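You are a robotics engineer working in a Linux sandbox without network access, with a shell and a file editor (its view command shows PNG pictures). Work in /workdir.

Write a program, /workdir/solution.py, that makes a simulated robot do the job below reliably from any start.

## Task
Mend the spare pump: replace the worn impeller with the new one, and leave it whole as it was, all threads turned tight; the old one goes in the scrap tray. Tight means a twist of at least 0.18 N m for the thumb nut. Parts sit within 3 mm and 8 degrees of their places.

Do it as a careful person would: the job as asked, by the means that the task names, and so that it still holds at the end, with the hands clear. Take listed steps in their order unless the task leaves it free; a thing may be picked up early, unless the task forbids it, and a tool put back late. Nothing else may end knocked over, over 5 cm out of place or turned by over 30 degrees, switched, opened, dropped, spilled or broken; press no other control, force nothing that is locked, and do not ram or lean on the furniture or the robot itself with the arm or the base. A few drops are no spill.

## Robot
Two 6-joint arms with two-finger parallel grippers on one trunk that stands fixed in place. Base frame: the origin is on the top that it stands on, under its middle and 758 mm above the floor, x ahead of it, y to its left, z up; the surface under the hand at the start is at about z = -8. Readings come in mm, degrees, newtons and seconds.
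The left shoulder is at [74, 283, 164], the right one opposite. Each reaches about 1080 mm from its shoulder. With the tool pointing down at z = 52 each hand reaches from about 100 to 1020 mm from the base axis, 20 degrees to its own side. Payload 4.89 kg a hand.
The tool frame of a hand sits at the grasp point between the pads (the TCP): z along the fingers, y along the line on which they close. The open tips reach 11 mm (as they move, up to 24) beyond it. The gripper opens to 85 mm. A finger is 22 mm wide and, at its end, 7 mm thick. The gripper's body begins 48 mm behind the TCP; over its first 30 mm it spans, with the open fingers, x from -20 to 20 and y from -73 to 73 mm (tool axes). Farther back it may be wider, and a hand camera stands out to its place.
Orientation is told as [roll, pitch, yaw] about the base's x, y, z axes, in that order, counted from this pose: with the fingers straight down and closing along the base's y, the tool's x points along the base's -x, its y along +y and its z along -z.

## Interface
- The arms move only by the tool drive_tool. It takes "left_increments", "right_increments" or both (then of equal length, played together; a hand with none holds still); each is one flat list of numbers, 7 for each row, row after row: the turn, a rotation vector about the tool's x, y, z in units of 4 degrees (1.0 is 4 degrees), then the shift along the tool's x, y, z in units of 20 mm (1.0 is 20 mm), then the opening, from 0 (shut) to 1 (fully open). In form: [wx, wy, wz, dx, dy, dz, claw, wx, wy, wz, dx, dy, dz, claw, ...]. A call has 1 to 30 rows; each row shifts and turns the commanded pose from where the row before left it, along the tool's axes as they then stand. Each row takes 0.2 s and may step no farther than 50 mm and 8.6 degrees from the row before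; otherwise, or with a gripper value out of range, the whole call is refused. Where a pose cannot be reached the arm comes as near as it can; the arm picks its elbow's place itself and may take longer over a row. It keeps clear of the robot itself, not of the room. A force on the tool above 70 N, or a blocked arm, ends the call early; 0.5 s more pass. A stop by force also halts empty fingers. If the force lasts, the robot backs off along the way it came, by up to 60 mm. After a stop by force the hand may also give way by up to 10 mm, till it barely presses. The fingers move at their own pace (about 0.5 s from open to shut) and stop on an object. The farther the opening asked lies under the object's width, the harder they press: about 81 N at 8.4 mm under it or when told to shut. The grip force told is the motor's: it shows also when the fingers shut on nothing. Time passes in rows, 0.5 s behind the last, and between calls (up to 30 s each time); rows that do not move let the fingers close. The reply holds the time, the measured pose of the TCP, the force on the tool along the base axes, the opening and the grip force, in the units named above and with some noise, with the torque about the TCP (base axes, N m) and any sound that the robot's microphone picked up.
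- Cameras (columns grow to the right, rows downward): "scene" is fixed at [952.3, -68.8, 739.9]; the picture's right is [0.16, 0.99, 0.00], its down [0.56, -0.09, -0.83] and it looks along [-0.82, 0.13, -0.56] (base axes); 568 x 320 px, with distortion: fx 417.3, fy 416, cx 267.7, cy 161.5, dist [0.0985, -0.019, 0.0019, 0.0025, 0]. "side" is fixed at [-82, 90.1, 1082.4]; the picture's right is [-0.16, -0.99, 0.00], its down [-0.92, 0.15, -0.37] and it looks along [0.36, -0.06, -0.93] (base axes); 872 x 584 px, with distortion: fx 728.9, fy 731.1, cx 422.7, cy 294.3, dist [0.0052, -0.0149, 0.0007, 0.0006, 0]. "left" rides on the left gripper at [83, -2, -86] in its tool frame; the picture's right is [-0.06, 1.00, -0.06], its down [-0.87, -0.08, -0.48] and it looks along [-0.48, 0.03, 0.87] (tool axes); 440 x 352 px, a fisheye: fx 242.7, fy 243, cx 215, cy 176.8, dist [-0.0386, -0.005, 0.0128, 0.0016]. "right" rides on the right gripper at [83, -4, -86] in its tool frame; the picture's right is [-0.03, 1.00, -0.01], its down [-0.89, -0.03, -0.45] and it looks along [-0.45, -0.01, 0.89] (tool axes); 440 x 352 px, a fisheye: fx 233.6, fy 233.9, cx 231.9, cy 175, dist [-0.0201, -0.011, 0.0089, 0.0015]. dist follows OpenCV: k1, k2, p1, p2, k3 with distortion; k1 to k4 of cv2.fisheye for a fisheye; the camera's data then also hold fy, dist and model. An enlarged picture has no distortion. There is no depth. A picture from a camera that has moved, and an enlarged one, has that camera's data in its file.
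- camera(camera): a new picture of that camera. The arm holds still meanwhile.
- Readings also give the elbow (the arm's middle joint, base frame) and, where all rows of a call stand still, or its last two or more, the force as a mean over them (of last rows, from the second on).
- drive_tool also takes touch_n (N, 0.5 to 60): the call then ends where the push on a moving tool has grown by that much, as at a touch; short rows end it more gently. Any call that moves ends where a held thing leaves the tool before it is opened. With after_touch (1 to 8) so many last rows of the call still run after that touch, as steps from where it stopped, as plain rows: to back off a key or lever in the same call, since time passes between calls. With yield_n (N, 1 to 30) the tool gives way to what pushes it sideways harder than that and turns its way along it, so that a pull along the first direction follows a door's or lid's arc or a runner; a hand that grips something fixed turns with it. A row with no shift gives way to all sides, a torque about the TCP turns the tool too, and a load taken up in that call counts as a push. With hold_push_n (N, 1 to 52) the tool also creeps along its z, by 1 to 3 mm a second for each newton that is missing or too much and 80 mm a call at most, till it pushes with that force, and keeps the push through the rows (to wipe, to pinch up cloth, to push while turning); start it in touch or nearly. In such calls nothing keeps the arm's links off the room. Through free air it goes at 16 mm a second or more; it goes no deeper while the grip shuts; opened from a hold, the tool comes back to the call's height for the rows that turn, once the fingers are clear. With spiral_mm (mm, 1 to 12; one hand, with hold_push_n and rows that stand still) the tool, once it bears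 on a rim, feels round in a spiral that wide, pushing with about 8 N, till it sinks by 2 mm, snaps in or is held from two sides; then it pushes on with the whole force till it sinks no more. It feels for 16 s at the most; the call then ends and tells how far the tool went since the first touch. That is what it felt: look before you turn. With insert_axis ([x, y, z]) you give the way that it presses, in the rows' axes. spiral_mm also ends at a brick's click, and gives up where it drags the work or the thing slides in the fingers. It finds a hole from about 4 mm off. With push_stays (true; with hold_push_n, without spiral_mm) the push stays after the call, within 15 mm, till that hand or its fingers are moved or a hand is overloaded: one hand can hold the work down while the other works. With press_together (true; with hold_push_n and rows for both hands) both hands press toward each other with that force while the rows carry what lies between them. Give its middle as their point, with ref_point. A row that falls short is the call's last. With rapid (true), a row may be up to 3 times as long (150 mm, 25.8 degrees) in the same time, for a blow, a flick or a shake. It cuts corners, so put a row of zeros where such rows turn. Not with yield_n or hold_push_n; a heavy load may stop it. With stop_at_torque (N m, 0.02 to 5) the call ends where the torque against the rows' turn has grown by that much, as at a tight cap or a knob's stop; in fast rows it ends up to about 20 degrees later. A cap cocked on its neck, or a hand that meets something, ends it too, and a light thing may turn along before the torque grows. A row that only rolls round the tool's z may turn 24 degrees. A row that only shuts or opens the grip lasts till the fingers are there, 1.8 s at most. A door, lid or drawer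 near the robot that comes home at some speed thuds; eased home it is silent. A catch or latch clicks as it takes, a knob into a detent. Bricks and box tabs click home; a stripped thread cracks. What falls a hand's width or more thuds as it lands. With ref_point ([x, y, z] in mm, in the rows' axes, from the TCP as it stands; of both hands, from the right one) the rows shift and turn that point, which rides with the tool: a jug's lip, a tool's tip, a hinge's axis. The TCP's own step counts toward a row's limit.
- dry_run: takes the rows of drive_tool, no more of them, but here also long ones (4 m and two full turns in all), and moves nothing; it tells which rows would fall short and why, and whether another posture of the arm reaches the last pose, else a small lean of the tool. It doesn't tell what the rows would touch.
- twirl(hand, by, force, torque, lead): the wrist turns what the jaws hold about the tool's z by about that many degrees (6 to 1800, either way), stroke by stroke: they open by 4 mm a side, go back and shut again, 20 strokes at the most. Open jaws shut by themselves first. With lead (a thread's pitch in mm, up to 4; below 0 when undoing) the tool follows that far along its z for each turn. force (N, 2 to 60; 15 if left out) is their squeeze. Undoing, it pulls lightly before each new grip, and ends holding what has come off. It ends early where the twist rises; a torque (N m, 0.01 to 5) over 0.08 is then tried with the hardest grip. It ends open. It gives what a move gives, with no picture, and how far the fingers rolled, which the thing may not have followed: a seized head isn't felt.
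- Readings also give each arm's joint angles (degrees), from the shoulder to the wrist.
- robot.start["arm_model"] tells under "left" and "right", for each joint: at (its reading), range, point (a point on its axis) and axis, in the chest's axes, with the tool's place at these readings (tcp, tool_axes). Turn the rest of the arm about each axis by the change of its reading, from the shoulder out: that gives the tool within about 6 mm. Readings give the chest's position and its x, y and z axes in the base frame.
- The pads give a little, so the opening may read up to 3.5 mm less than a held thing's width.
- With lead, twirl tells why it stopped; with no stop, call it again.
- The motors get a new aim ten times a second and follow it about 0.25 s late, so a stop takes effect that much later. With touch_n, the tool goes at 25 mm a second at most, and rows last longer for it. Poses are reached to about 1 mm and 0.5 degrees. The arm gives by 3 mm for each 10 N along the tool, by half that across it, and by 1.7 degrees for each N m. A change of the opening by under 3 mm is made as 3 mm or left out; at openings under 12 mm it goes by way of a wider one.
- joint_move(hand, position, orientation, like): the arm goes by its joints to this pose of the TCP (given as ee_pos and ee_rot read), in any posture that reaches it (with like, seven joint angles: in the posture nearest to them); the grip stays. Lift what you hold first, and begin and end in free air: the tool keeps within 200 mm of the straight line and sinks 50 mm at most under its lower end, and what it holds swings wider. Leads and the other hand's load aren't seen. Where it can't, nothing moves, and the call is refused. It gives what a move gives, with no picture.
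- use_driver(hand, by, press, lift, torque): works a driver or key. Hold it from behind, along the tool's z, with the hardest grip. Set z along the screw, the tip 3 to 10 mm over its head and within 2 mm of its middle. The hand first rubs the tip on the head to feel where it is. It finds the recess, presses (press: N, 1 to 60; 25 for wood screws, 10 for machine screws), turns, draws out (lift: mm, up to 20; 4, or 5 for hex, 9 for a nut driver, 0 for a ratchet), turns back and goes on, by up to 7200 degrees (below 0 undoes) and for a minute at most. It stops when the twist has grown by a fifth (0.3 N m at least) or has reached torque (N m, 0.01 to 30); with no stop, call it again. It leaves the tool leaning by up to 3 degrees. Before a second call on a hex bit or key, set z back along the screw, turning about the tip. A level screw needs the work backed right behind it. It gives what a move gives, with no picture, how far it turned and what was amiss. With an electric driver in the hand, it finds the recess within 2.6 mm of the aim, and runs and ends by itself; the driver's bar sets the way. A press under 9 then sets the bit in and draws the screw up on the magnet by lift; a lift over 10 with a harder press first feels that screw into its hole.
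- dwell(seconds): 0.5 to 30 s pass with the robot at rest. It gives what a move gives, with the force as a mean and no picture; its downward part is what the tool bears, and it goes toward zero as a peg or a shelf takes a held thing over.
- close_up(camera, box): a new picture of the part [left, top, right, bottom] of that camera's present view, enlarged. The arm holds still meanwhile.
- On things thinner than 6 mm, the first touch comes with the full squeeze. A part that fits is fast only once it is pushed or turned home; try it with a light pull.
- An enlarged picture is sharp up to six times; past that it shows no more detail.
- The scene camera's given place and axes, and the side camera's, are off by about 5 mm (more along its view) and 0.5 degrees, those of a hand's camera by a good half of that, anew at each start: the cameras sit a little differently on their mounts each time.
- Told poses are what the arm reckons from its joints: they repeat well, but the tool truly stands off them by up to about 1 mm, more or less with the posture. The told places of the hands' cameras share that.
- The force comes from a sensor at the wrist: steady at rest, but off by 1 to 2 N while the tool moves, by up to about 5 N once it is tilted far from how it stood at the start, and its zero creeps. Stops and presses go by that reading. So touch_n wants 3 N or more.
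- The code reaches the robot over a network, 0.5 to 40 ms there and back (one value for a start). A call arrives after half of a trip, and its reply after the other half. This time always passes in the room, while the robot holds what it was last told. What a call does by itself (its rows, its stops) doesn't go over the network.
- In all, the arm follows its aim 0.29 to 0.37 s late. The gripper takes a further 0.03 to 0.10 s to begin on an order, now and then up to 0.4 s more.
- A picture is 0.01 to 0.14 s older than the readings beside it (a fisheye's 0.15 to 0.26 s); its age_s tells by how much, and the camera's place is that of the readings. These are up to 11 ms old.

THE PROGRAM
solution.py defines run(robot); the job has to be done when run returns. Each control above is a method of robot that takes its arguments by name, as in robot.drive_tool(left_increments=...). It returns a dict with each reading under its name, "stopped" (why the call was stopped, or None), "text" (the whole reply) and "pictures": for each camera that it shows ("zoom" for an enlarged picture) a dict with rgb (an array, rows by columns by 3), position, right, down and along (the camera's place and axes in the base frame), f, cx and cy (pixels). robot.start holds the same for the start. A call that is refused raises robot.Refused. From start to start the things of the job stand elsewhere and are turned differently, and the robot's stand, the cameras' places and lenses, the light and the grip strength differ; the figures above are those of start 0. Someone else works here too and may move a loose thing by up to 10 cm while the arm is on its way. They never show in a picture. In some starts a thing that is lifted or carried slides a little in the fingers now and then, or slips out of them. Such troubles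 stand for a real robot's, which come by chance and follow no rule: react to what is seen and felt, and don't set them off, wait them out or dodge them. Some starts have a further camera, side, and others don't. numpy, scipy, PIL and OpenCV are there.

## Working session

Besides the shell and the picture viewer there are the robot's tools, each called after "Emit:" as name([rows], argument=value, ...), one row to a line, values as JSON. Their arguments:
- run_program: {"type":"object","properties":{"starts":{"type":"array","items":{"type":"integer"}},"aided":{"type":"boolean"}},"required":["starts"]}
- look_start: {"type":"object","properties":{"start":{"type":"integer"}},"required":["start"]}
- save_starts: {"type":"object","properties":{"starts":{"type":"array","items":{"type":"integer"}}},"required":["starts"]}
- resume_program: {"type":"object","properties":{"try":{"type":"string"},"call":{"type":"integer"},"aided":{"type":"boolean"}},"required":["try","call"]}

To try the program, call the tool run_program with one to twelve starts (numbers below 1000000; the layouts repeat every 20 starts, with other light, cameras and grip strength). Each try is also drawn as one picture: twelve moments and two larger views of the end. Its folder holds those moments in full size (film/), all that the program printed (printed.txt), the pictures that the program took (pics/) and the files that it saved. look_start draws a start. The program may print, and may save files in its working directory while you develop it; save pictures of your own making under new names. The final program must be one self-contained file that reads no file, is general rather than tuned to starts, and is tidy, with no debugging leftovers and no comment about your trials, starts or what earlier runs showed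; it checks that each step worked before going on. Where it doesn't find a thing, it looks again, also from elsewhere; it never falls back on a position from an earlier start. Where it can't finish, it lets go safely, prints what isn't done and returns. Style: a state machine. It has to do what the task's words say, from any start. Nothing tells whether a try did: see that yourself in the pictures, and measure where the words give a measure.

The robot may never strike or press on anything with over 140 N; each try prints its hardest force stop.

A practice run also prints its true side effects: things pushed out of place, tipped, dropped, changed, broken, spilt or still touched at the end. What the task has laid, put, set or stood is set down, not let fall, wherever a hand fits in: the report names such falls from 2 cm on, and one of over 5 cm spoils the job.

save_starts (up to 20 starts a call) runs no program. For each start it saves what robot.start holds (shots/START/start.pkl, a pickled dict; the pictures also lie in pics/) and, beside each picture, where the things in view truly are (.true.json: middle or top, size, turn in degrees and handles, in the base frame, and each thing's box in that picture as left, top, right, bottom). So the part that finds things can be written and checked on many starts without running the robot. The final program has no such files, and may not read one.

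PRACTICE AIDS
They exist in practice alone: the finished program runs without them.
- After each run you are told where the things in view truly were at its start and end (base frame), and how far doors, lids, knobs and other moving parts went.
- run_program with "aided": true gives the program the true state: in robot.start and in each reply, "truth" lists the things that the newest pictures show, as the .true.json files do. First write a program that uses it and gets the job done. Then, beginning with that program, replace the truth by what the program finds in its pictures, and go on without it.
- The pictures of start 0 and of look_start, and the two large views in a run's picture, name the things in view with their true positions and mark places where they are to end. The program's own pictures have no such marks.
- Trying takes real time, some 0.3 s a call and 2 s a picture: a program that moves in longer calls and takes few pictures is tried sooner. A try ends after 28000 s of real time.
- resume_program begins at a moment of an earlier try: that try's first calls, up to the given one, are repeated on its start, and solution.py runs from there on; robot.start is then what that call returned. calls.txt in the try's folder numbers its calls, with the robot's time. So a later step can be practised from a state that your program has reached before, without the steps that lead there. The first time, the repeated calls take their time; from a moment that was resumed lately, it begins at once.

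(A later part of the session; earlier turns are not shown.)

```bash
cd /workdir && sed -n 1,430p src/f_job.py
```

```text
# ---------------------------------------------------------------- the job

TRAVEL_Z = 215.0         # above the board: whatever is held clears the pump
LOOSE_TOP = 54.0         # above the board: no loose part is taller
CLUTTER_TOP = 250.0      # above the board: nothing that stands near it is taller
FREE_MARGIN = 75.0       # round the board
LOOKOUTS = ((290, 0, 410), (330, 150, 400), (330, -150, 400), (400, 0, 430))
GOOD_FIT = 0.6           # share of a body's edges that has to be found in place
SURE_FIT = 0.72          # from this share on, no better match is looked for
FAIR_FIT = 0.5           # the same for a toppled part, whose flanks shine
LEANS = (-33, 49)        # how far the hand can pitch close to the board, with its camera below and above
FINGER_ROOM = 13.0       # how much wider than a part the fingers open
LIGHT_GRIP = 4.5         # how far under a nut's width the fingers are driven to spin it
NEARLY_DOWN = 1.1        # from this far above their seats, the nuts are turned in turns
TIGHT = 0.26             # N m
WORN_TINT = 0.25         # how much less yellow than the new impeller the worn one is
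MOST_SETBACKS = 6        # for each part


def impeller_tint(view, body, screens):
    """How yellow, as against rust red, the impeller's disc looks."""
    own = lattice(18, 1.5)
    points = body.to_world(own[np.linalg.norm(own, axis=1) > 11] + 10 * UP)
    pixels = view.project(points)
    pixels = pixels[view.shows(pixels) & ~view.hidden(points, screens)]
    if len(pixels) < 20:
        raise Trouble("too little of the impeller shows")
    red, green, blue = view.colours(pixels)
    return float(np.median(2 * green - red - blue))


class Job:
    def __init__(self, robot):
        self.arm, self.other_arm = Arm(robot, "left"), Arm(robot, "right")
        self.board, self.board_z = None, 0.0
        self.foot = self.tray = self.overview = None
        self.brassy = []               # places where the new impeller may lie
        self.parts = pump_parts()      # what belongs on the foot
        self.nuts = self.parts[-2:]
        self.fitted = len(self.parts)  # how many of the parts are on it
        self.keep = 0                  # how many of them may stay there
        self.spare = Part(STAGE_IMPELLER, None)
        self.loose = [self.spare]      # what lies on the board or is in the hand
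        self.worn = None
        self.part = self.spare         # what is being worked on
        self.held = None               # its body in the frame of the hand
        self.jaws = 0.0                # its width between the pads

    # ------------------------------------------------------------ what is where

    @property
    def stack(self):
        return self.parts[:self.fitted]

    @property
    def pump(self):
        return assembled(self.foot, self.stack)

    def in_hand(self):
        return [self.held.out_of(self.arm.tcp, self.arm.axes)] if self.held else []

    def gripping(self):
        return -4.0 < self.arm.width - self.jaws < 3.5 and self.arm.read("grasp_force") > 8

    def seated(self, part):
        return Body(part.kind.shape, self.foot.to_world(part.seat) + part.slack * UP, self.foot.axes, self.foot.scale)

    def floor_at(self, point):
        if apart(point, self.tray.origin) < 48:
            return self.board_z + TRAY_FLOOR
        return self.board_z - (BOARD_THICKNESS if self.board.depth(point[:2]) < -8 else 0)

    def resting(self, kind, point, yaw, tilt=0.0):
        """A body of that kind with its middle over the point, on whatever is under it."""
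        body = Body(kind.shape, np.zeros(3), spun(yaw) @ turned([0, tilt, 0]), self.foot.scale)
        return body.moved(at_height(point - body.middle, self.floor_at(point) - body.lowest))

    def surroundings(self, part):
        return [*self.pump.whole, self.tray, *(other.body for other in self.loose if other is not part and other.body)]

    def clearances(self, part, poses, width):
        """For each pose the least gap between all but the part and the hand, open round that width, on its way down."""
        balls = np.array([self.arm.balls(pose, width + FINGER_ROOM) for pose in poses])
        way = balls[..., :3] + np.multiply.outer((0, 20, 40, 60), UP)[:, None, None]
        gaps = [body.shape.distance(body.to_own(way)).min(0) for body in self.surroundings(part)]
        unknown = np.maximum(self.board.depth(balls[..., :2]) + FREE_MARGIN, balls[..., 2] - self.board_z - CLUTTER_TOP)
        return np.minimum(np.min(gaps, 0) - balls[..., 3], 10 + (unknown - balls[..., 3]) / 2).min(1)

    def width_of(self, part):
        return part.kind.width * self.foot.scale[0]

    def grip_point(self, part, body):
        return body.on_axis(part.kind.tips) + tip_reach(self.width_of(part)) * UP

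    def waist_pose(self, part, body, yaw, pitch):
        """The pose that has the leaning hand's fingertips just past the part's waist, and off the floor."""
        along, waist = tool_axes(yaw, pitch)[:, 2], body.on_axis(part.kind.waist)
        tips = waist + 0.2 * part.kind.girth * along
        tips[2] = max(tips[2], body.lowest + 1.5 + 11 * np.linalg.norm(along[:2]))
        return self.arm.unwound(tips - tip_reach(part.kind.girth) * along, yaw, pitch)

    def pump_yaw(self):
        """The hand's yaw for work on the shaft: the fingers close across the line of the tie rods."""
        middle = self.arm.middle_yaw(self.foot.origin)
        return middle + wrap(self.foot.yaw - middle, 180)

    def grasp(self, part):
        """The pose and width for taking a loose part. The hand leans for one that has toppled or is hard to get at."""
        arm, kind, body = self.arm, part.kind, part.body
        if 20 < body.tilt < 160:
            yaws = [bearing(body.axes[:, 2]) + turn for turn in (0, 180)]
        else:
            yaws = [body.yaw + kind.facing + turn for turn in range(0, 360, kind.symmetry or 15)]
        if body.tilt < 20:
            plans = [([arm.unwound(self.grip_point(part, body), yaw) for yaw in yaws], kind.width)]
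            plans += [([self.waist_pose(part, body, yaw, pitch) for yaw in yaws], kind.girth) for pitch in (15, 30, 45)]
        else:
            plans = [([self.waist_pose(part, body, yaw, pitch) for yaw in yaws
                       if pitch * (heading(yaw) @ body.axes[:, 2]) > -5], kind.girth) for pitch in (*LEANS, -20, 30, -10, 0)]
        found = []
        for poses, width in plans:
            poses = list(filter(arm.reaches, poses))
            if poses:
                gaps = np.minimum(self.clearances(part, poses, width), 22)
                gaps -= [0.01 * abs(pose[1] - self.pump_yaw()) for pose in poses]
                found.append((gaps.max(), poses[gaps.argmax()], width * self.foot.scale[0]))
                if gaps.max() > 2:
                    break
        if not found:
            raise Trouble(f"the {kind.name} is out of reach")
        return max(found, key=first)[1:]

    def righting_pitch(self):
        """The pitch of the hand that stands the held part as nearly upright as the hand can."""
        return max(np.arange(LEANS[0], LEANS[1] + 1.0), key=lambda pitch: tool_axes(0, pitch)[2] @ self.held.axes[:, 2])

    def setting_pose(self, spot, yaw):
        """The pose that has the held part, righted, with its lowest point at the spot's height and its middle over it."""
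        pitch = self.righting_pitch()
        body = self.held.out_of(np.zeros(3), tool_axes(yaw, pitch))
        return spot - at_height(body.middle, body.lowest), yaw, pitch

    def offer_pose(self, height, yaw):
        """The pose, near that yaw, that has the held part in line with its seat and at that height of the pump."""
        axes, period = tool_axes(yaw), self.part.kind.symmetry
        axes = turned(np.degrees(np.cross(axes @ self.held.axes[:, 2], UP))) @ axes
        if period:
            axes = spun(wrap(self.foot.yaw - bearing(axes @ self.held.axes[:, 0]), period)) @ axes
        return (self.foot.to_world([*self.part.seat[:2], height]) - axes @ self.held.origin, *tool_angles(axes, yaw))

    def above_seat(self):
        return self.in_hand()[0].origin[2] - self.foot.to_world(self.part.seat)[2]

    def free_spot(self, part, avoid, pitch=0.0):
        """A place on the board near the pump with room for the part and the hand; and the hand's yaw there."""
        arm, kind = self.arm, part.kind
        spots = at_height(self.foot.origin, self.board_z) + lattice(440, 10 if abs(pitch) < 8 else 25)
        room = np.min([body.shape.distance(body.to_own(spots + 5 * UP)) for body in self.surroundings(part)]
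                      + [np.linalg.norm((spots - point)[:, :2], axis=1) - 45 for point in (*avoid, self.tray.origin)], 0)
        room, edge = room - kind.radius, self.board.depth(spots[:, :2]) - kind.radius
        near, far = (np.linalg.norm((spots - either.base)[:, :2], axis=1) for either in (arm, self.other_arm))
        cost = (np.linalg.norm(spots - self.foot.origin, axis=1) + np.maximum(340 - near, 0)
                + 10 * np.maximum(48 - room, 0) + 10 * np.maximum(22 - edge, 0) + 2 * np.maximum(60 - edge, 0))
        usable, found = np.flatnonzero((room > 12) & (edge > 0) & (near > WRIST_NEAR + 20) & (far > 200)), []
        for spot in spots[usable[np.argsort(cost[usable])]][:200]:
            body = self.resting(kind, spot, 0.0)
            poses = [self.waist_pose(part, body, arm.middle_yaw(spot) + turn, pitch)
                     for turn in sorted(range(-165, 181, 15), key=abs)]
            poses = list(filter(arm.reaches, poses))
            for gap, pose in zip(self.clearances(part, poses, kind.girth) if poses else (), poses):
                if gap > 18:
                    return spot, pose[1]
                found += [(gap, spot, pose[1])] if gap > 0 else []
        if not found:
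            raise Trouble(f"the board has no room for the {kind.name}")
        return max(found, key=first)[1:]

    # ------------------------------------------------------------ moving

    def travel(self, point, *angles, opening=None):
        """Go up and across, then feel the way down to a pose."""
        arm, safe = self.arm, max(self.board_z + TRAVEL_Z, point[2])
        poses = [(at_height(arm.tcp, safe), *arm.angles)] if arm.tcp[2] < safe - 5 else []
        poses += [(at_height(point, arm.tcp[2]), *angles)] if arm.tcp[2] > safe + 5 else []
        low = point[2] < safe - 25
        arm.move(*poses, (at_height(point, safe if low else point[2]), *angles), opening=opening, rest=2)
        if low and arm.feel_to((point, *angles), touch=12, step=10.0, rest=1) > 4:
            raise Trouble(f"the hand was stopped on its way down: {arm.reply['stopped']}")

    def touch_height(self, point, yaw, highest, lowest):
        """The height of the surface under the point, felt with the shut fingertips."""
        reach = tip_reach(0)
        self.travel(at_height(point, highest + reach), yaw, opening=0)
        if self.arm.feel_to((at_height(point, lowest + reach), yaw), touch=4, step=2.5) < 1.5:
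            raise Trouble("the fingertips found nothing to touch")
        z = self.arm.tcp[2] - reach
        self.arm.shift(20 * UP, step=20)
        return z

    def grip(self, pose, width):
        """From above it, take the part."""
        arm, name, self.jaws = self.arm, self.part.kind.name, width
        if arm.feel_to(pose, touch=8) > 3:
            raise Trouble(f"the fingers met something on their way to the {name}")
        arm.set_opening(0, rest=2)
        LOG("  grip", arm.tcp - pose[0], arm.force, arm.width - width, arm.read("grasp_force"))
        if not self.gripping():
            raise Trouble(f"the fingers did not close on the {name}")

    def let_go(self):
        arm = self.arm
        self.held = None
        if arm.drive(arm.still(2, self.jaws + FINGER_ROOM) + arm.shifting(45 * UP)):
            raise Trouble(f"the fingers did not come clear of the {self.part.kind.name}")

    def put_down(self, spot, yaw):
        """Set the held part on the spot; False, with the part still held, if something is in the way."""
        arm, part = self.arm, self.part
        self.travel(*self.setting_pose(spot + LOOSE_TOP * UP, yaw))
        self.look_in_hand()
        if arm.feel_to(self.setting_pose(spot + 10 * UP, yaw), touch=6) < 3:
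            arm.feel_to(self.setting_pose(spot - 14 * UP, yaw), touch=4, step=2.5)
        self.require_hold()
        part.body = self.in_hand()[0]
        LOG("  put", spot, part.body.lowest - spot[2], part.body.tilt, arm.angles)
        if part.body.lowest - spot[2] > 7:
            return False
        self.let_go()
        return True

    def require_hold(self):
        if not self.gripping():
            raise Trouble(f"the {self.part.kind.name} slipped out of the fingers")

    def take_off(self, body):
        """Note that the topmost part, at that place, now goes with the hand."""
        self.held = body.into(self.arm.tcp, self.arm.axes)
        self.fitted -= 1
        self.loose.append(self.part)

    def leave_on(self):
        """Note that the held part now belongs to the pump."""
        self.held = None
        self.fitted += 1
        self.loose.remove(self.part)

    def draw_off(self):
        """Work the held part up and off the shaft or the rods, never pulling hard enough to lift the pump."""
        arm, part, up = self.arm, self.part, self.foot.axes[:, 2]
        clear = (part.kind.entry - part.seat[2]) * self.foot.scale[2] + 6
        for attempt in range(6):
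            rise = clear + 2 - self.above_seat()
            if rise < 2 or not arm.drive(arm.swaying(rise * up, part.kind.play, 0.8 if attempt else 1.3), touch_n=13):
                return
            self.require_hold()
            LOG("  STUCK", self.above_seat(), arm.force, arm.read("torque"))
            arm.drive(arm.swaying((0.3 * min(arm.force[2], 0) - 0.3) * up, 1.8 * part.kind.play, 0.5) + arm.still(2))
            if arm.force[2] < -14:
                break
        arm.drive(arm.still(6), hold_push_n=2)
        self.leave_on()
        self.keep = min(self.keep, self.fitted - 1)
        raise Trouble(f"the {part.kind.name} is stuck")

    def take_nut(self, turn):
        """Grip a nut on its rod, with the wrist that far from its middle; returns the force and twist felt before."""
        arm, nut = self.arm, self.part
        point = self.grip_point(nut, self.seated(nut))
        yaw = arm.middle_yaw(point) + turn
        self.travel(point + 24 * UP, yaw, opening=self.width_of(nut) + FINGER_ROOM)
        idle = arm.force[2], arm.twist
        self.grip((point, yaw), self.width_of(nut))
        return idle

    def next_grip(self, turn):
        """Rows that open the fingers, wind the wrist to that far from its middle and take the nut lightly."""
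        arm, width = self.arm, self.jaws
        return (arm.still(1, width + 9) + arm.rolling(arm.middle_yaw(arm.tcp) + turn - arm.yaw)
                + arm.still(1) + arm.still(1, width - LIGHT_GRIP))

    def wring(self, angle):
        """Turn the gripped nut slowly by a few degrees; returns how far the pump turned along."""
        arm = self.arm
        arm.drive(arm.rolling(angle, 2.5), stop_at_torque=1.2)
        rod = self.seated(self.part).origin
        view = arm.look_at(rod, 85)

        def swung(numbers):
            return self.pump.out_of(rod - spun(numbers[0]) @ rod + [*numbers[1:], 0.0], spun(numbers[0]))

        turns = np.linspace(0, angle, 9)
        turn = max(turns, key=lambda turn: scan([view], [swung([turn, 0, 0])], lattice(1, 1), 0.6)[0][0])
        numbers, share = fit([view], lambda n: swung(n + [turn, 0, 0]).whole, [1.5, 0.5, 0.5], (1.0, 0.6))
        foot = swung(numbers + [turn, 0, 0]); SHOW(view, foot.whole)
        LOG("  wring", angle, arm.reply["stopped"], "twist", arm.twist, "pump", turn + numbers[0], share, numbers[1:], arm.force)
        self.foot = swung([turn + numbers[0], 0, 0])
        return abs(turn + numbers[0])

    def feel_slack(self, nut):
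        """Touch the nut's top to learn how far it still is from its seat."""
        top = self.seated(nut).top
        nut.slack += self.touch_height(top, self.pump_yaw(), top[2] + 8, top[2] - 10) - top[2]
        LOG("  slack", nut.slack)

    # ------------------------------------------------------------ looking

    def lookouts(self):
        for point in LOOKOUTS:
            self.travel(np.array(point, float), 0.0)
            yield self.arm.look()

    def look_down_on(self, point, radius, above):
        """A picture with the camera straight over the point, or as near to that as the arm gets."""
        arm = self.arm
        outward = heading(bearing(point - arm.base))
        eye = at_height(arm.base, point[2] + above) + np.clip(apart(point, arm.base), WRIST_NEAR - 30, WRIST_FAR) * outward
        yaws = (arm.middle_yaw(eye) + turn for turn in (0, 50, 100))
        self.travel(*next(filter(arm.reaches, ((eye + 83 * heading(yaw), yaw) for yaw in yaws))),
                    opening=None if self.held else FULL_OPENING)
        return arm.look_at(point, radius)

    def spot_pump(self, view, sizes):
        """The foot's rough place, from a blue thing in the view and a closer look at it; or None."""
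        for point in Chart(view, self.board_z + 50).blue_things(self.board)[:3]:
            above = self.look_down_on(at_height(point, self.board_z + 120), 105, 115)
            guesses = [assembled(Body(FOOT, at_height(point, self.board_z), spun(yaw), size), self.stack)
                       for yaw in range(0, 180, 6) for size in sizes]
            score, foot = scan([above], guesses, lattice(42, 3), 2.5, self.in_hand())[0]
            if score > 0.14:
                return foot, above
        return None, None

    def ring_of_views(self):
        centre, views = self.foot.on_axis(NUT_SEAT), []
        for turn in (-120, 0, 120):
            self.travel(centre + 82 * UP, self.arm.middle_yaw(centre) + turn, opening=FULL_OPENING)
            views.append(self.arm.look_at(centre, 74))
        return views

    def calibrate(self, above, ring, height):
        """Fit to the views the camera's mount, the pump's place and size, the nuts' heights and how the head is cocked."""
        rough = [assembled(Body(FOOT, at_height(self.foot.origin, self.board_z), spun(self.foot.yaw + turn),
                                sized(wide, height / PUMP_TOP)), self.stack)
                 for turn in (-3, 0, 3) for wide in np.arange(0.88, 1.13, 0.04)]
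        seen = [scan([view.mount(np.zeros(6))], rough, lattice(16, 1.5), 1.5)[0][1] for view in ring]
        origin, wide = np.mean([body.origin for body in seen], 0), np.mean([body.scale[0] for body in seen])
        yaw = bearing(sum(body.axes[:, 0] for body in seen))
        lens = np.mean([(origin - body.origin) @ view.axes for view, body in zip(ring, seen)], 0)

        def build(numbers):
            self.arm.mount_error = np.r_[lens, 0, 0, 0] + numbers[:6]
            for view in (above, *ring):
                view.mount(self.arm.mount_error)
            self.nuts[0].slack, self.nuts[1].slack = 1 + numbers[6:8]
            rock = math.radians(numbers[15])
            foot = Body(FOOT, origin + [*numbers[8:10], 0], turned(numbers[10:13]) @ spun(yaw),
                        sized(wide + numbers[13], (height - (BOWL_RADIUS + 11) * abs(rock)) / PUMP_TOP + numbers[14]))
            *below, head, first_nut, second_nut = assembled(foot, self.stack).whole
            head = head.moved(foot.axes @ [HEAD.height / 2 * rock, 0, BOWL_RADIUS * abs(rock)], numbers[15] * foot.axes[:, 1])
            return [*below, head, first_nut, second_nut]

        spread = [2.5, 2.5, 5, 0.4, 0.4, 0.4, 1.5, 1.5, 2, 2, 0.2, 0.2, 2, 0.04, 0.002, 1.5]
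        numbers, share = fit([above, *ring], build, spread, (4, 2.5, 1.6, 1.0, 0.6))
        self.foot = build(numbers)[0]
        LOG("calib", share, self.foot.origin, self.foot.yaw, self.foot.tilt, self.foot.scale[1:] * 100, self.arm.mount_error, 1 + numbers[6:8], numbers[15], height); [SHOW(view, build(numbers)) for view in (above, *ring)]
        if share < 0.7:
            raise Trouble("the views of the pump do not agree")

    def view_pump(self, yaw):
        """A picture of the pump from over it, or from beside it where a held part is in the way."""
        self.travel(self.foot.on_axis(NUT_SEAT) + 90 * UP + (83 * heading(yaw) if self.held else 0), yaw)
        top = self.seated(self.stack[-1]).top[2] if self.stack else self.foot.on_axis(STAGE_SEATS[0])[2]
        return self.arm.look_at(at_height(self.foot.origin, top - 10), 78)

    def fit_pump(self, views):
        """The foot as the views show it near its last place, or None. The topmost part may sit askew."""
        for count in sorted({self.fitted, max(self.fitted - 1, 0)}, reverse=True):
            screens = [*self.in_hand(), *map(self.seated, self.stack[count:])]
            guesses = [assembled(self.foot, self.parts[:count]).moved(turn=turn * UP) for turn in (-6, -3, 0, 3, 6)]
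            guess = scan(views, guesses, lattice(8, 1.0), 1.0, screens)[0][1]
            share, foot = settle(views, guess, [2, 2, 0.3, 0.01, 0.01, 3], screens)
            LOG("  pump", count, share, foot.origin - self.foot.origin, wrap(foot.yaw - self.foot.yaw)); SHOW(views[-1], foot.whole, screens)
            if share > GOOD_FIT:
                return foot
        return None

    def check_pump(self, turn=0.0):
        """Look whether the pump stands where it stood, and find it again if not; returns the last picture."""
        view = self.view_pump(self.pump_yaw() + turn)
        foot = self.fit_pump([view])
        if foot and apart(foot.origin, self.foot.origin) < 0.8 and abs(wrap(foot.yaw - self.foot.yaw)) < 0.6:
            return view
        foot = foot or next(filter(None, (self.spot_pump(view, [self.foot.scale])[0] for view in self.lookouts())), None)
        if foot is None:
            raise Trouble("the pump is not to be found")
        self.foot = replace(self.foot, origin=at_height(foot.origin, self.board_z),
                            axes=self.foot.axes @ spun(wrap(foot.yaw - self.foot.yaw, 180)))
        middle = self.arm.middle_yaw(self.foot.origin)
        views = [self.view_pump(middle + turn) for turn in (-90, 90)]
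        foot = self.fit_pump(views)
        if foot is None:
            raise Trouble("the pump does not look as it should")
        self.foot = replace(foot, origin=at_height(foot.origin, self.board_z))
        return views[-1]

    def find_on_pump(self, part, view):
        """The part's body if the view shows it on its seat, or askew anywhere above that; else None."""
        seated = self.seated(part)
        screens = assembled(self.foot, [other for other in self.stack if other is not part]).whole
        share, body = settle([view], seated, [0.5, 0.5, 0.2, 0.1, 0.1, 3 if part.kind.symmetry else 0.01], screens)
        LOG("  on pump", share, body.origin - seated.origin, wrap(body.yaw - seated.yaw))
        if share > GOOD_FIT:
            return body
        heights = np.arange(-part.slack, part.kind.entry - part.seat[2] + 2, 1.5)
        shifts = np.vstack([lattice(3, 1.5) + z * UP for z in heights])
        guesses = [seated.moved(turn=tilt) for tilt in lattice(5, 5)]
        share, body = max((settle([view], guess, [2, 2, 2, 4, 4, 3 if part.kind.symmetry else 0.01], screens)
                           for _, guess in scan([view], guesses, shifts, 1.0, screens)[:3]), key=first)
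        LOG("  askew", share, body.origin - seated.origin, body.tilt); SHOW(view, [body], screens)
        return body if share > GOOD_FIT else None

    def look_in_hand(self):
        """See how the part sits in the fingers now."""
        self.require_hold()
        arm, kind, body, screens = self.arm, self.part.kind, self.in_hand()[0], self.pump.whole
        view = arm.look_at(body.middle, min(kind.radius, 55) + 16)
        spin = 2 if kind.symmetry else 0.01
        share, seen = settle([view], body, [1, 1, 0.3, 0.3, 0.3, spin], screens)
        guesses = [body.moved(turn=tilt * arm.axes[:, 1]) for tilt in range(-24, 25, 6)]
        slid_share, slid = max((settle([view], guess, [1.5, 1.5, 1.5, 3, 3, 2 * spin], screens) for _, guess in
```

```bash
cd /workdir && sed -n 431,870p src/f_job.py
```

```text
                                scan([view], guesses, lattice(12, 1.0)[:, [0, 2, 1]] @ arm.axes.T, 0.6, screens)[:2]),
                               key=first)
        LOG("  in hand", share, (seen.origin - body.origin) @ arm.axes, seen.tilt, wrap(seen.yaw - body.yaw), "slid", slid_share, (slid.origin - body.origin) @ arm.axes, slid.tilt, "w", arm.width - self.jaws)
        if slid_share > share + 0.1:
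            seen = slid; LOG("  SLID")
        SHOW(view, [seen], screens)
        self.held = seen.into(arm.tcp, arm.axes)

    def recognise(self, part, view, point):
        """The best match for the part near the point, upright or toppled: the share of its edges found, and its body."""
        kind, screens = part.kind, self.surroundings(part)
        rolls, shifts = range(0, kind.symmetry or 1, 5), lattice(23, 1.0)

        def match(guess, spread):
            share, body = settle([view], guess, spread, screens)
            return share * (1 - 0.6 * view.hidden(body.to_world(body.shape.rims[::4, 0]), screens).mean()), body

        matches = []
        for tilt in (0, *kind.rests):
            if tilt % 180 == 0:
                guesses = scan([view], [self.resting(kind, point, yaw, tilt) for yaw in rolls], shifts, 0.8, screens)
                matches += [match(guess, [2, 2, 0.4, 0.01, 0.01, 4 if kind.symmetry else 0.01]) for _, guess in guesses[:2]]
            elif max(map(first, matches)) < SURE_FIT:
                guesses = scan([view], [self.resting(kind, point, yaw, tilt) for yaw in range(0, 360, 12)], shifts, 0.6)
                rough = [settle([view], guess, [2, 2, 0.1, 0.1, 0.1, 8], reaches=(1.6, 0.8)) for _, guess in guesses[:16]]
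                for _, guess in sorted(rough, key=first, reverse=True)[:3]:
                    rolled = [guess.moved(turn=roll * guess.axes[:, 2]) for roll in rolls]
                    matches.append(match(scan([view], rolled, lattice(0, 1), 0.5)[0][1], [2, 2, 1, 2, 2, 6]))
        share, body = max(matches, key=first)
        LOG("  recognise", share, body.middle, body.yaw, body.tilt, sorted({(round(b.tilt / 5) * 5, round(100 * s)) for s, b in matches if s > share - .15 > .3 and abs(b.tilt - body.tilt) > 9})); SHOW(view, [body], screens)
        return share, body

    def look_closely(self, part):
        """Hover over the place where the part was last seen; returns the picture if it is there, else None."""
        kind, body = part.kind, part.body
        (point, *angles), width = self.grasp(part)
        self.travel(point + (kind.shape.height - kind.tips + 38) * UP, *angles, opening=width + FINGER_ROOM + 12)
        view = self.arm.look_at(body.middle, kind.radius + 24)
        share, seen = self.recognise(part, view, body.middle)
        if share < (GOOD_FIT if seen.tilt < 20 else FAIR_FIT):
            return None
        part.body = seen
        return view

    def sightings(self, part):
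        """Bodies that look like the part from above, first round its last place, then all along the board."""
        last, corners = part.body.middle, self.board.corners
        ends = max(((corners[k] + corners[k + 1], corners[k - 1] + corners[k - 2]) for k in (0, 1)), key=lambda pair: apart(*pair))
        stations = [(ends[0] * share + ends[1] * (1 - share)) / 2 for share in (0.2, 0.5, 0.8)]
        for station in [last, *sorted(stations, key=lambda station: apart(station, last))]:
            view = self.look_down_on(at_height(station, self.board_z), 210, TRAVEL_Z + 30)
            points = Chart(view, self.board_z + 10).odd_things(self.board, self.surroundings(part))
            LOG("  search", station, np.round(points)[:, :2].astype(int).tolist() if points else None); SHOW(view, self.surroundings(part))
            points.sort(key=lambda point: apart(point, last) - 3 * min(self.board.depth(point[:2]), 0))
            matches = []
            for point in points[:4]:
                matches.append(self.recognise(part, self.arm.look_at(point, part.kind.radius + 30), point))
                if matches[-1][0] > SURE_FIT:
                    break
            yield from (body for share, body in sorted(matches, key=first, reverse=True) if share > FAIR_FIT - 0.05)

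    def search(self, part):
        """Find a part that is not where it was and hover over it; returns the picture of it."""
        last = part.body
        for part.body in self.sightings(part):
            view = self.look_closely(part)
            if view:
                return view
        part.body = last
        raise Trouble(f"the {part.kind.name} is not to be found")

    def spot_tray(self, view):
        for point, yaw in Chart(view, self.board_z + 20).red_boxes(self.board)[:1]:
            self.tray = Body(TRAY, at_height(point, self.board_z), spun(yaw), np.ones(3))
            LOG("  tray", point, yaw); SHOW(view, [])
            return True
        return False

    def find_tray(self):
        views = itertools.chain([self.look_down_on(self.tray.origin, 170, TRAVEL_Z + 20)], self.lookouts())
        if not any(map(self.spot_tray, views)):
            raise Trouble("the scrap tray is not to be found")

    # ------------------------------------------------------------ the states; each returns the next one

    def clear_way(self):
        """Swing the other arm round to its far side."""
        arm = self.other_arm
        start, radius = bearing(arm.tcp - arm.base), apart(arm.tcp, arm.base)
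        twist = arm.yaw - arm.middle_yaw(arm.tcp)
        poses = []
        for share in np.linspace(0, 1, 24):
            point = arm.base + (radius + (540 - radius) * share) * heading(start + (-120 - start) * share)
            poses.append((at_height(point, 430), arm.middle_yaw(point) + twist * (1 - share)))
        if arm.drive(arm.rows(*arm.legs(poses), step=90, turn=20), rapid=True):
            raise Trouble("the right arm met something on its way aside")
        return self.survey

    def survey(self):
        """Find the board, the scrap tray and the pump from high up."""
        for view in self.lookouts():
            self.board = Chart(view, self.board_z).board() or self.board
            if self.board and self.spot_tray(view):
                self.brassy = Chart(view, self.board_z + 15).yellow_things(self.board)
                self.foot, self.overview = self.spot_pump(view, [sized(0.95, 0.97), sized(1.03, 1.06)])
                if self.foot:
                    return self.measure
        raise Trouble("the board, the pump or the scrap tray is not to be seen")

    def measure(self):
        """Feel the heights of the pump and the board, and look at the pump from all round."""
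        centre = self.foot.origin
        top = self.touch_height(centre, self.pump_yaw(), 175, 110)
        spot, yaw = self.free_spot(self.nuts[0], self.brassy)
        self.board_z = self.touch_height(spot, yaw, LOOSE_TOP, -20)
        self.calibrate(self.overview, self.ring_of_views(), top - self.board_z)
        self.overview = None
        return self.inspect_spare

    def inspect_spare(self):
        """Find the new impeller and learn its colour."""
        hint = max(self.brassy, key=lambda point: apart(point, self.foot.origin), default=self.foot.origin)
        self.spare.body = self.resting(STAGE_IMPELLER, hint, 0.0)
        view = self.search(self.spare)
        self.spare.tint = impeller_tint(view, self.spare.body, [self.spare.body])
        return self.choose

    def choose(self):
        """Decide from what is where what has to be done next."""
        if self.spare.tint is None:
            return self.survey
        if self.worn in self.loose:
            self.part = self.worn
            return self.fetch
        if self.fitted > self.keep:
            self.part = self.stack[-1]
            return self.unscrew if self.part in self.nuts else self.lift_off
        self.keep = len(self.parts)
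        for nut in self.nuts:
            if nut in self.stack and nut.slack > NEARLY_DOWN and not nut.tight:
                self.part = nut
                return self.run_down
        if self.fitted < len(self.parts):
            self.part = self.parts[self.fitted]
            return self.fetch
        slack = [nut for nut in self.nuts if not nut.tight]
        if slack:
            self.part = max(slack, key=lambda nut: nut.slack)
            return self.tighten
        return self.verify

    def unscrew(self):
        """Crack the nut loose, then turn it stroke by stroke till a light pull meets no thread."""
        arm, nut, swing = self.arm, self.part, self.arm.wrist_range - 2
        self.check_pump()
        idle, _ = self.take_nut(-swing)
        if self.wring(10) > 5:
            raise Trouble("the pump turns along with a thumb nut")
        for either in self.nuts:
            either.tight = False
        while nut.slack < 20:
            turn = arm.middle_yaw(arm.tcp) + swing - arm.yaw
            if arm.drive(arm.rolling(turn, lead=PITCH) + arm.shifting(2.5 * UP) + arm.still(2)):
                raise Trouble("the hand was stopped while it turned a thumb nut")
            nut.slack += PITCH * turn / 360
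            if idle - arm.force[2] < 2.8:
                arm.set_opening(0)
                stopped = arm.shift(16 * UP, step=4, touch_n=6)
                LOG("  off", nut.slack, stopped)
                if stopped and self.gripping():
                    break
                self.take_off(self.seated(nut).moved(18.5 * UP))
                return self.set_aside
            arm.drive(arm.shifting(-2.5 * UP) + self.next_grip(-swing))
        raise Trouble("a thumb nut does not come off")

    def judge(self, impeller, tint):
        """Settle which impeller is the worn one, as soon as the colours tell."""
        impeller.tint = tint
        LOG("  tint", tint, self.spare.tint)
        if tint < self.spare.tint - WORN_TINT or impeller is self.parts[0]:
            self.worn = min((part for part in self.parts if part.tint is not None), key=lambda part: part.tint)
            self.keep = min(self.fitted, self.parts.index(self.worn))

    def lift_off(self):
        """Draw the topmost part off the rods or the shaft."""
        arm, part = self.arm, self.part
        view = self.check_pump(0 if part.kind is PUMP_HEAD else 25)
        body, seen = self.seated(part), self.find_on_pump(part, view)
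        if seen and np.linalg.norm(seen.origin - body.origin) > 1.5:
            body = seen
        if part.kind is STAGE_IMPELLER and self.worn is None:
            self.judge(part, impeller_tint(view, body, self.pump.whole))
            if self.fitted <= self.keep:
                return self.choose
        point, yaw = self.grip_point(part, body), self.pump_yaw() + part.kind.facing
        clear = max(self.foot.top[2], body.top[2]) + 32
        self.travel(at_height(point, clear), yaw, opening=self.width_of(part) + FINGER_ROOM)
        self.grip((point, yaw), self.width_of(part))
        self.take_off(body)
        self.draw_off()
        return self.discard if part is self.worn else self.set_aside

    def set_aside(self):
        """Set the held part on a free place of the board, as nearly upright as the hand can."""
        part, taken = self.part, []
        for _ in range(3):
            spot, yaw = self.free_spot(part, taken, self.righting_pitch())
            if self.put_down(spot, yaw):
                return self.choose
            taken.append(spot)
        raise Trouble(f"wherever the {part.kind.name} was to stand, something was in the way")

    def discard(self):
        """Stand the worn impeller in the scrap tray, and look whether it is in."""
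        self.find_tray()
        spot = self.tray.origin + TRAY_FLOOR * UP
        poses = [self.setting_pose(spot, self.arm.middle_yaw(spot) + turn) for turn in sorted(range(-150, 151, 15), key=abs)]
        yaw = poses[np.minimum(self.clearances(self.worn, poses, self.jaws), 14).argmax()][1]
        if not self.put_down(spot, yaw):
            raise Trouble("the worn impeller did not reach the floor of the tray")
        self.find_tray(); self.recognise(self.worn, self.arm.look_at(spot, 55), spot)
        if apart(spot, self.tray.origin) > 25:
            raise Trouble("the worn impeller is not in the tray")
        self.loose.remove(self.worn)
        self.spare.seat = self.worn.seat
        self.parts[self.parts.index(self.worn)] = self.spare
        return self.choose

    def fetch(self):
        """Pick the part up from the board. One that takes a leaning hand is first stood up where there is room."""
        arm, part = self.arm, self.part
        if not self.look_closely(part):
            self.search(part)
        (point, yaw, pitch), width = self.grasp(part)
        near = abs(yaw - arm.yaw) < 20 and abs(pitch - arm.angles[1]) < 5
        if near:
            arm.move((at_height(point, arm.tcp[2]), yaw, pitch), opening=width + FINGER_ROOM)
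        else:
            self.travel(at_height(point, arm.tcp[2]), yaw, pitch, opening=width + FINGER_ROOM)
        self.grip((point, yaw, pitch), width)
        self.held = part.body.into(arm.tcp, arm.axes)
        if pitch or part.body.tilt > 20:
            part.setbacks += 1
            return self.set_aside
        if part is self.worn:
            return self.discard
        return self.start_thread if part in self.nuts else self.fit_on

    def offer(self, yaw):
        """Bring the held part to just over the shaft or the rods."""
        entry = self.part.kind.entry
        self.travel(*self.offer_pose(entry + 22, yaw))
        self.look_in_hand()
        if np.linalg.norm(self.held.origin[:2]) > 3 or self.held.tilt < 176:
            raise Trouble(f"the {self.part.kind.name} has slid in the fingers")
        self.arm.move(self.offer_pose(entry + 7, yaw), rest=2)

    def fit_on(self):
        """Lower the held part over the shaft or the rods and press it onto its seat."""
        arm, part = self.arm, self.part
        self.check_pump()
        self.offer(self.pump_yaw())
        down = -self.foot.axes[:, 2]
        for attempt in range(4):
            if attempt or not arm.shift(17 * down, step=2.5, touch_n=5):
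                arm.drive(arm.swaying((self.above_seat() + 8) * down, part.kind.play, 1.5), touch_n=16)
            self.require_hold()
            LOG("  lowered", arm.reply["stopped"], self.above_seat(), arm.force, arm.read("torque"))
            if self.above_seat() < 4:
                arm.drive(arm.still(6), hold_push_n=20)
                LOG("  pressed", self.above_seat(), arm.force, arm.read("torque"))
                arm.drive(arm.still(5), hold_push_n=1)
                if self.above_seat() < 1.8:
                    self.leave_on()
                    self.let_go()
                    return self.check_height if part.kind is PUMP_HEAD else self.choose
            if part.kind.symmetry and attempt != 1:
                sway = 12 if part.kind is STAGE_IMPELLER else 2
                for turn in (sway, -2 * sway, sway):
                    if arm.drive(arm.rolling(turn, sway / 8), hold_push_n=8, stop_at_torque=0.2):
                        break
            else:
                arm.drive(arm.still(4), hold_push_n=10, spiral_mm=3)
            LOG("  WIGGLED", arm.reply["stopped"], self.above_seat())
        raise Trouble(f"the {part.kind.name} does not go onto its seat")

    def check_height(self):
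        """Feel whether the pump is as tall as it was. No nut cocks the head now, so this also tells the nuts' seats."""
        top = self.foot.on_axis(PUMP_TOP)
        height = self.touch_height(top, self.pump_yaw(), top[2] + 10, top[2] - 10)
        LOG("  height", height - top[2])
        if height > top[2] + 2:
            self.keep = 0
            raise Trouble("the pump stands too tall: a part is not on its seat")
        self.foot = replace(self.foot, scale=sized(self.foot.scale[0], (height - self.board_z) / PUMP_TOP))
        return self.choose

    def start_thread(self):
        """Set the held nut on its rod and turn it till a light pull meets the thread."""
        arm, nut, swing = self.arm, self.part, self.arm.wrist_range - 2
        self.check_pump()
        self.offer(arm.middle_yaw(self.seated(nut).origin) + swing)
        idle = arm.force[2]
        arm.shift(-20 * UP, step=1.5, touch_n=4)
        LOG("  nut touch", self.above_seat())
        for _ in range(2):
            slack = self.above_seat() - PITCH
            arm.drive(arm.rolling(-2 * swing, 14), hold_push_n=4, stop_at_torque=0.2)
            LOG("  first", arm.reply["stopped"], self.above_seat())
            arm.shift(4 * UP, rest=2)
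            LOG("  pull", idle - arm.force[2], self.above_seat())
            self.require_hold()
            if idle - arm.force[2] > 2.8:
                arm.shift(-2.5 * UP)
                nut.slack = slack
                self.leave_on()
                self.let_go()
                return self.run_down
            arm.drive(arm.rolling(arm.middle_yaw(arm.tcp) + swing - arm.yaw) + arm.shifting(-2.5 * UP))
            arm.drive(arm.still(4), hold_push_n=5, spiral_mm=2)
            LOG("  SPIRAL", arm.reply["stopped"], self.above_seat())
        raise Trouble("a thumb nut does not take the thread")

    def run_down(self):
        """Spin the nut down to just short of the head, which one tight nut alone would cock."""
        arm, nut, swing = self.arm, self.part, self.arm.wrist_range - 2
        self.feel_slack(nut)
        while nut.slack > NEARLY_DOWN:
            before = nut.slack
            turn = 360 * 0.95 * (nut.slack - NEARLY_DOWN / 2) / PITCH
            strokes = math.ceil(turn / (2 * swing))
            self.take_nut(turn / strokes / 2)
            for stroke in range(strokes):
                if stroke:
                    arm.drive(self.next_grip(turn / strokes / 2))
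                yaw = arm.yaw
                stopped = arm.drive(arm.rolling(-turn / strokes, lead=PITCH), stop_at_torque=0.18)
                nut.slack += PITCH * (arm.yaw - yaw) / 360
                if stopped:
                    LOG("  STOPPED", stopped, nut.slack)
                    break
            self.let_go()
            LOG("  reckoned", nut.slack)
            self.feel_slack(nut)
            if nut.slack > max(NEARLY_DOWN, before - 0.2):
                return self.jammed
        return self.choose

    def jammed(self):
        """The nut goes no farther. Well short of its seat it has to come off again, and so may the head."""
        nut = self.part
        if nut.slack < 2.0:
            return self.tighten
        self.keep = self.parts.index(nut) if nut.setbacks % 2 == 0 else len(self.parts) - 3
        raise Trouble("a thumb nut stops short of its seat")

    def tighten(self):
        """Give the nut a quarter turn; where it bears on the head, go on till it holds the twist."""
        arm, nut = self.arm, self.part
        self.check_pump()
        _, idle = self.take_nut(90)
        yaw = arm.yaw
        if arm.drive(arm.rolling(-90, 6, lead=PITCH), stop_at_torque=0.15):
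            LOG("  bears", arm.yaw - yaw, idle)
            dragged = held = 0
            while yaw - arm.yaw < 150 and dragged < 3 and held < 2:
                dragged += self.wring(-7)
                held += arm.twist - idle > TIGHT
            nut.tight = held > 0
        nut.slack += PITCH * (arm.yaw - yaw) / 360
        LOG("  turned", arm.yaw - yaw, nut.tight)
        self.let_go()
        if not nut.tight and nut.slack < -1.5:
            raise Trouble("a thumb nut does not get tight")
        return self.choose

    def verify(self):
        """Look at the whole pump and feel whether both nuts are down."""
        self.check_pump()
        for nut in self.nuts:
            self.feel_slack(nut)
        return self.retreat

    def recover(self):
        """After a trouble, get the hand into free air and see to what it holds or has lost."""
        arm, part = self.arm, self.part
        holding = self.held is not None and self.gripping()
        lost = self.held is not None and not holding
        if lost:
            part.body, self.held = self.resting(part.kind, self.in_hand()[0].origin, 0.0), None
        if not holding:
            arm.set_opening(arm.width + 10)
        arm.shift(max(self.board_z + TRAVEL_Z - arm.tcp[2], 0.0) * UP, touch_n=16)
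        if holding:
            return self.set_aside
        return self.find_lost if lost else self.choose

    def find_lost(self):
        """Look for a part that has left the fingers: it may have fallen back onto the pump."""
        part = self.part
        view = self.check_pump(25)
        if self.fitted < len(self.parts) and part is self.parts[self.fitted]:
            body = self.find_on_pump(part, view)
            if body:
                self.leave_on()
                self.keep = min(self.keep, self.fitted - 1)
                if part in self.nuts:
                    part.slack += body.origin[2] - self.seated(part).origin[2]
                return self.choose
        self.search(part)
        return self.choose

    def retreat(self):
        self.travel(np.array(LOOKOUTS[0], float), 0.0, opening=FULL_OPENING)
        return None

    def give_up(self):
        print("Not done")
        return self.retreat

    def step(self, state):
        try:
            return state()
        except Trouble as trouble:
            print(f"{state.__name__}: {trouble}"); LOG("TROUBLE", str(trouble))
            self.part.setbacks += 1
            if state == self.retreat:
                return None
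            return self.recover if self.part.setbacks <= MOST_SETBACKS else self.give_up
```

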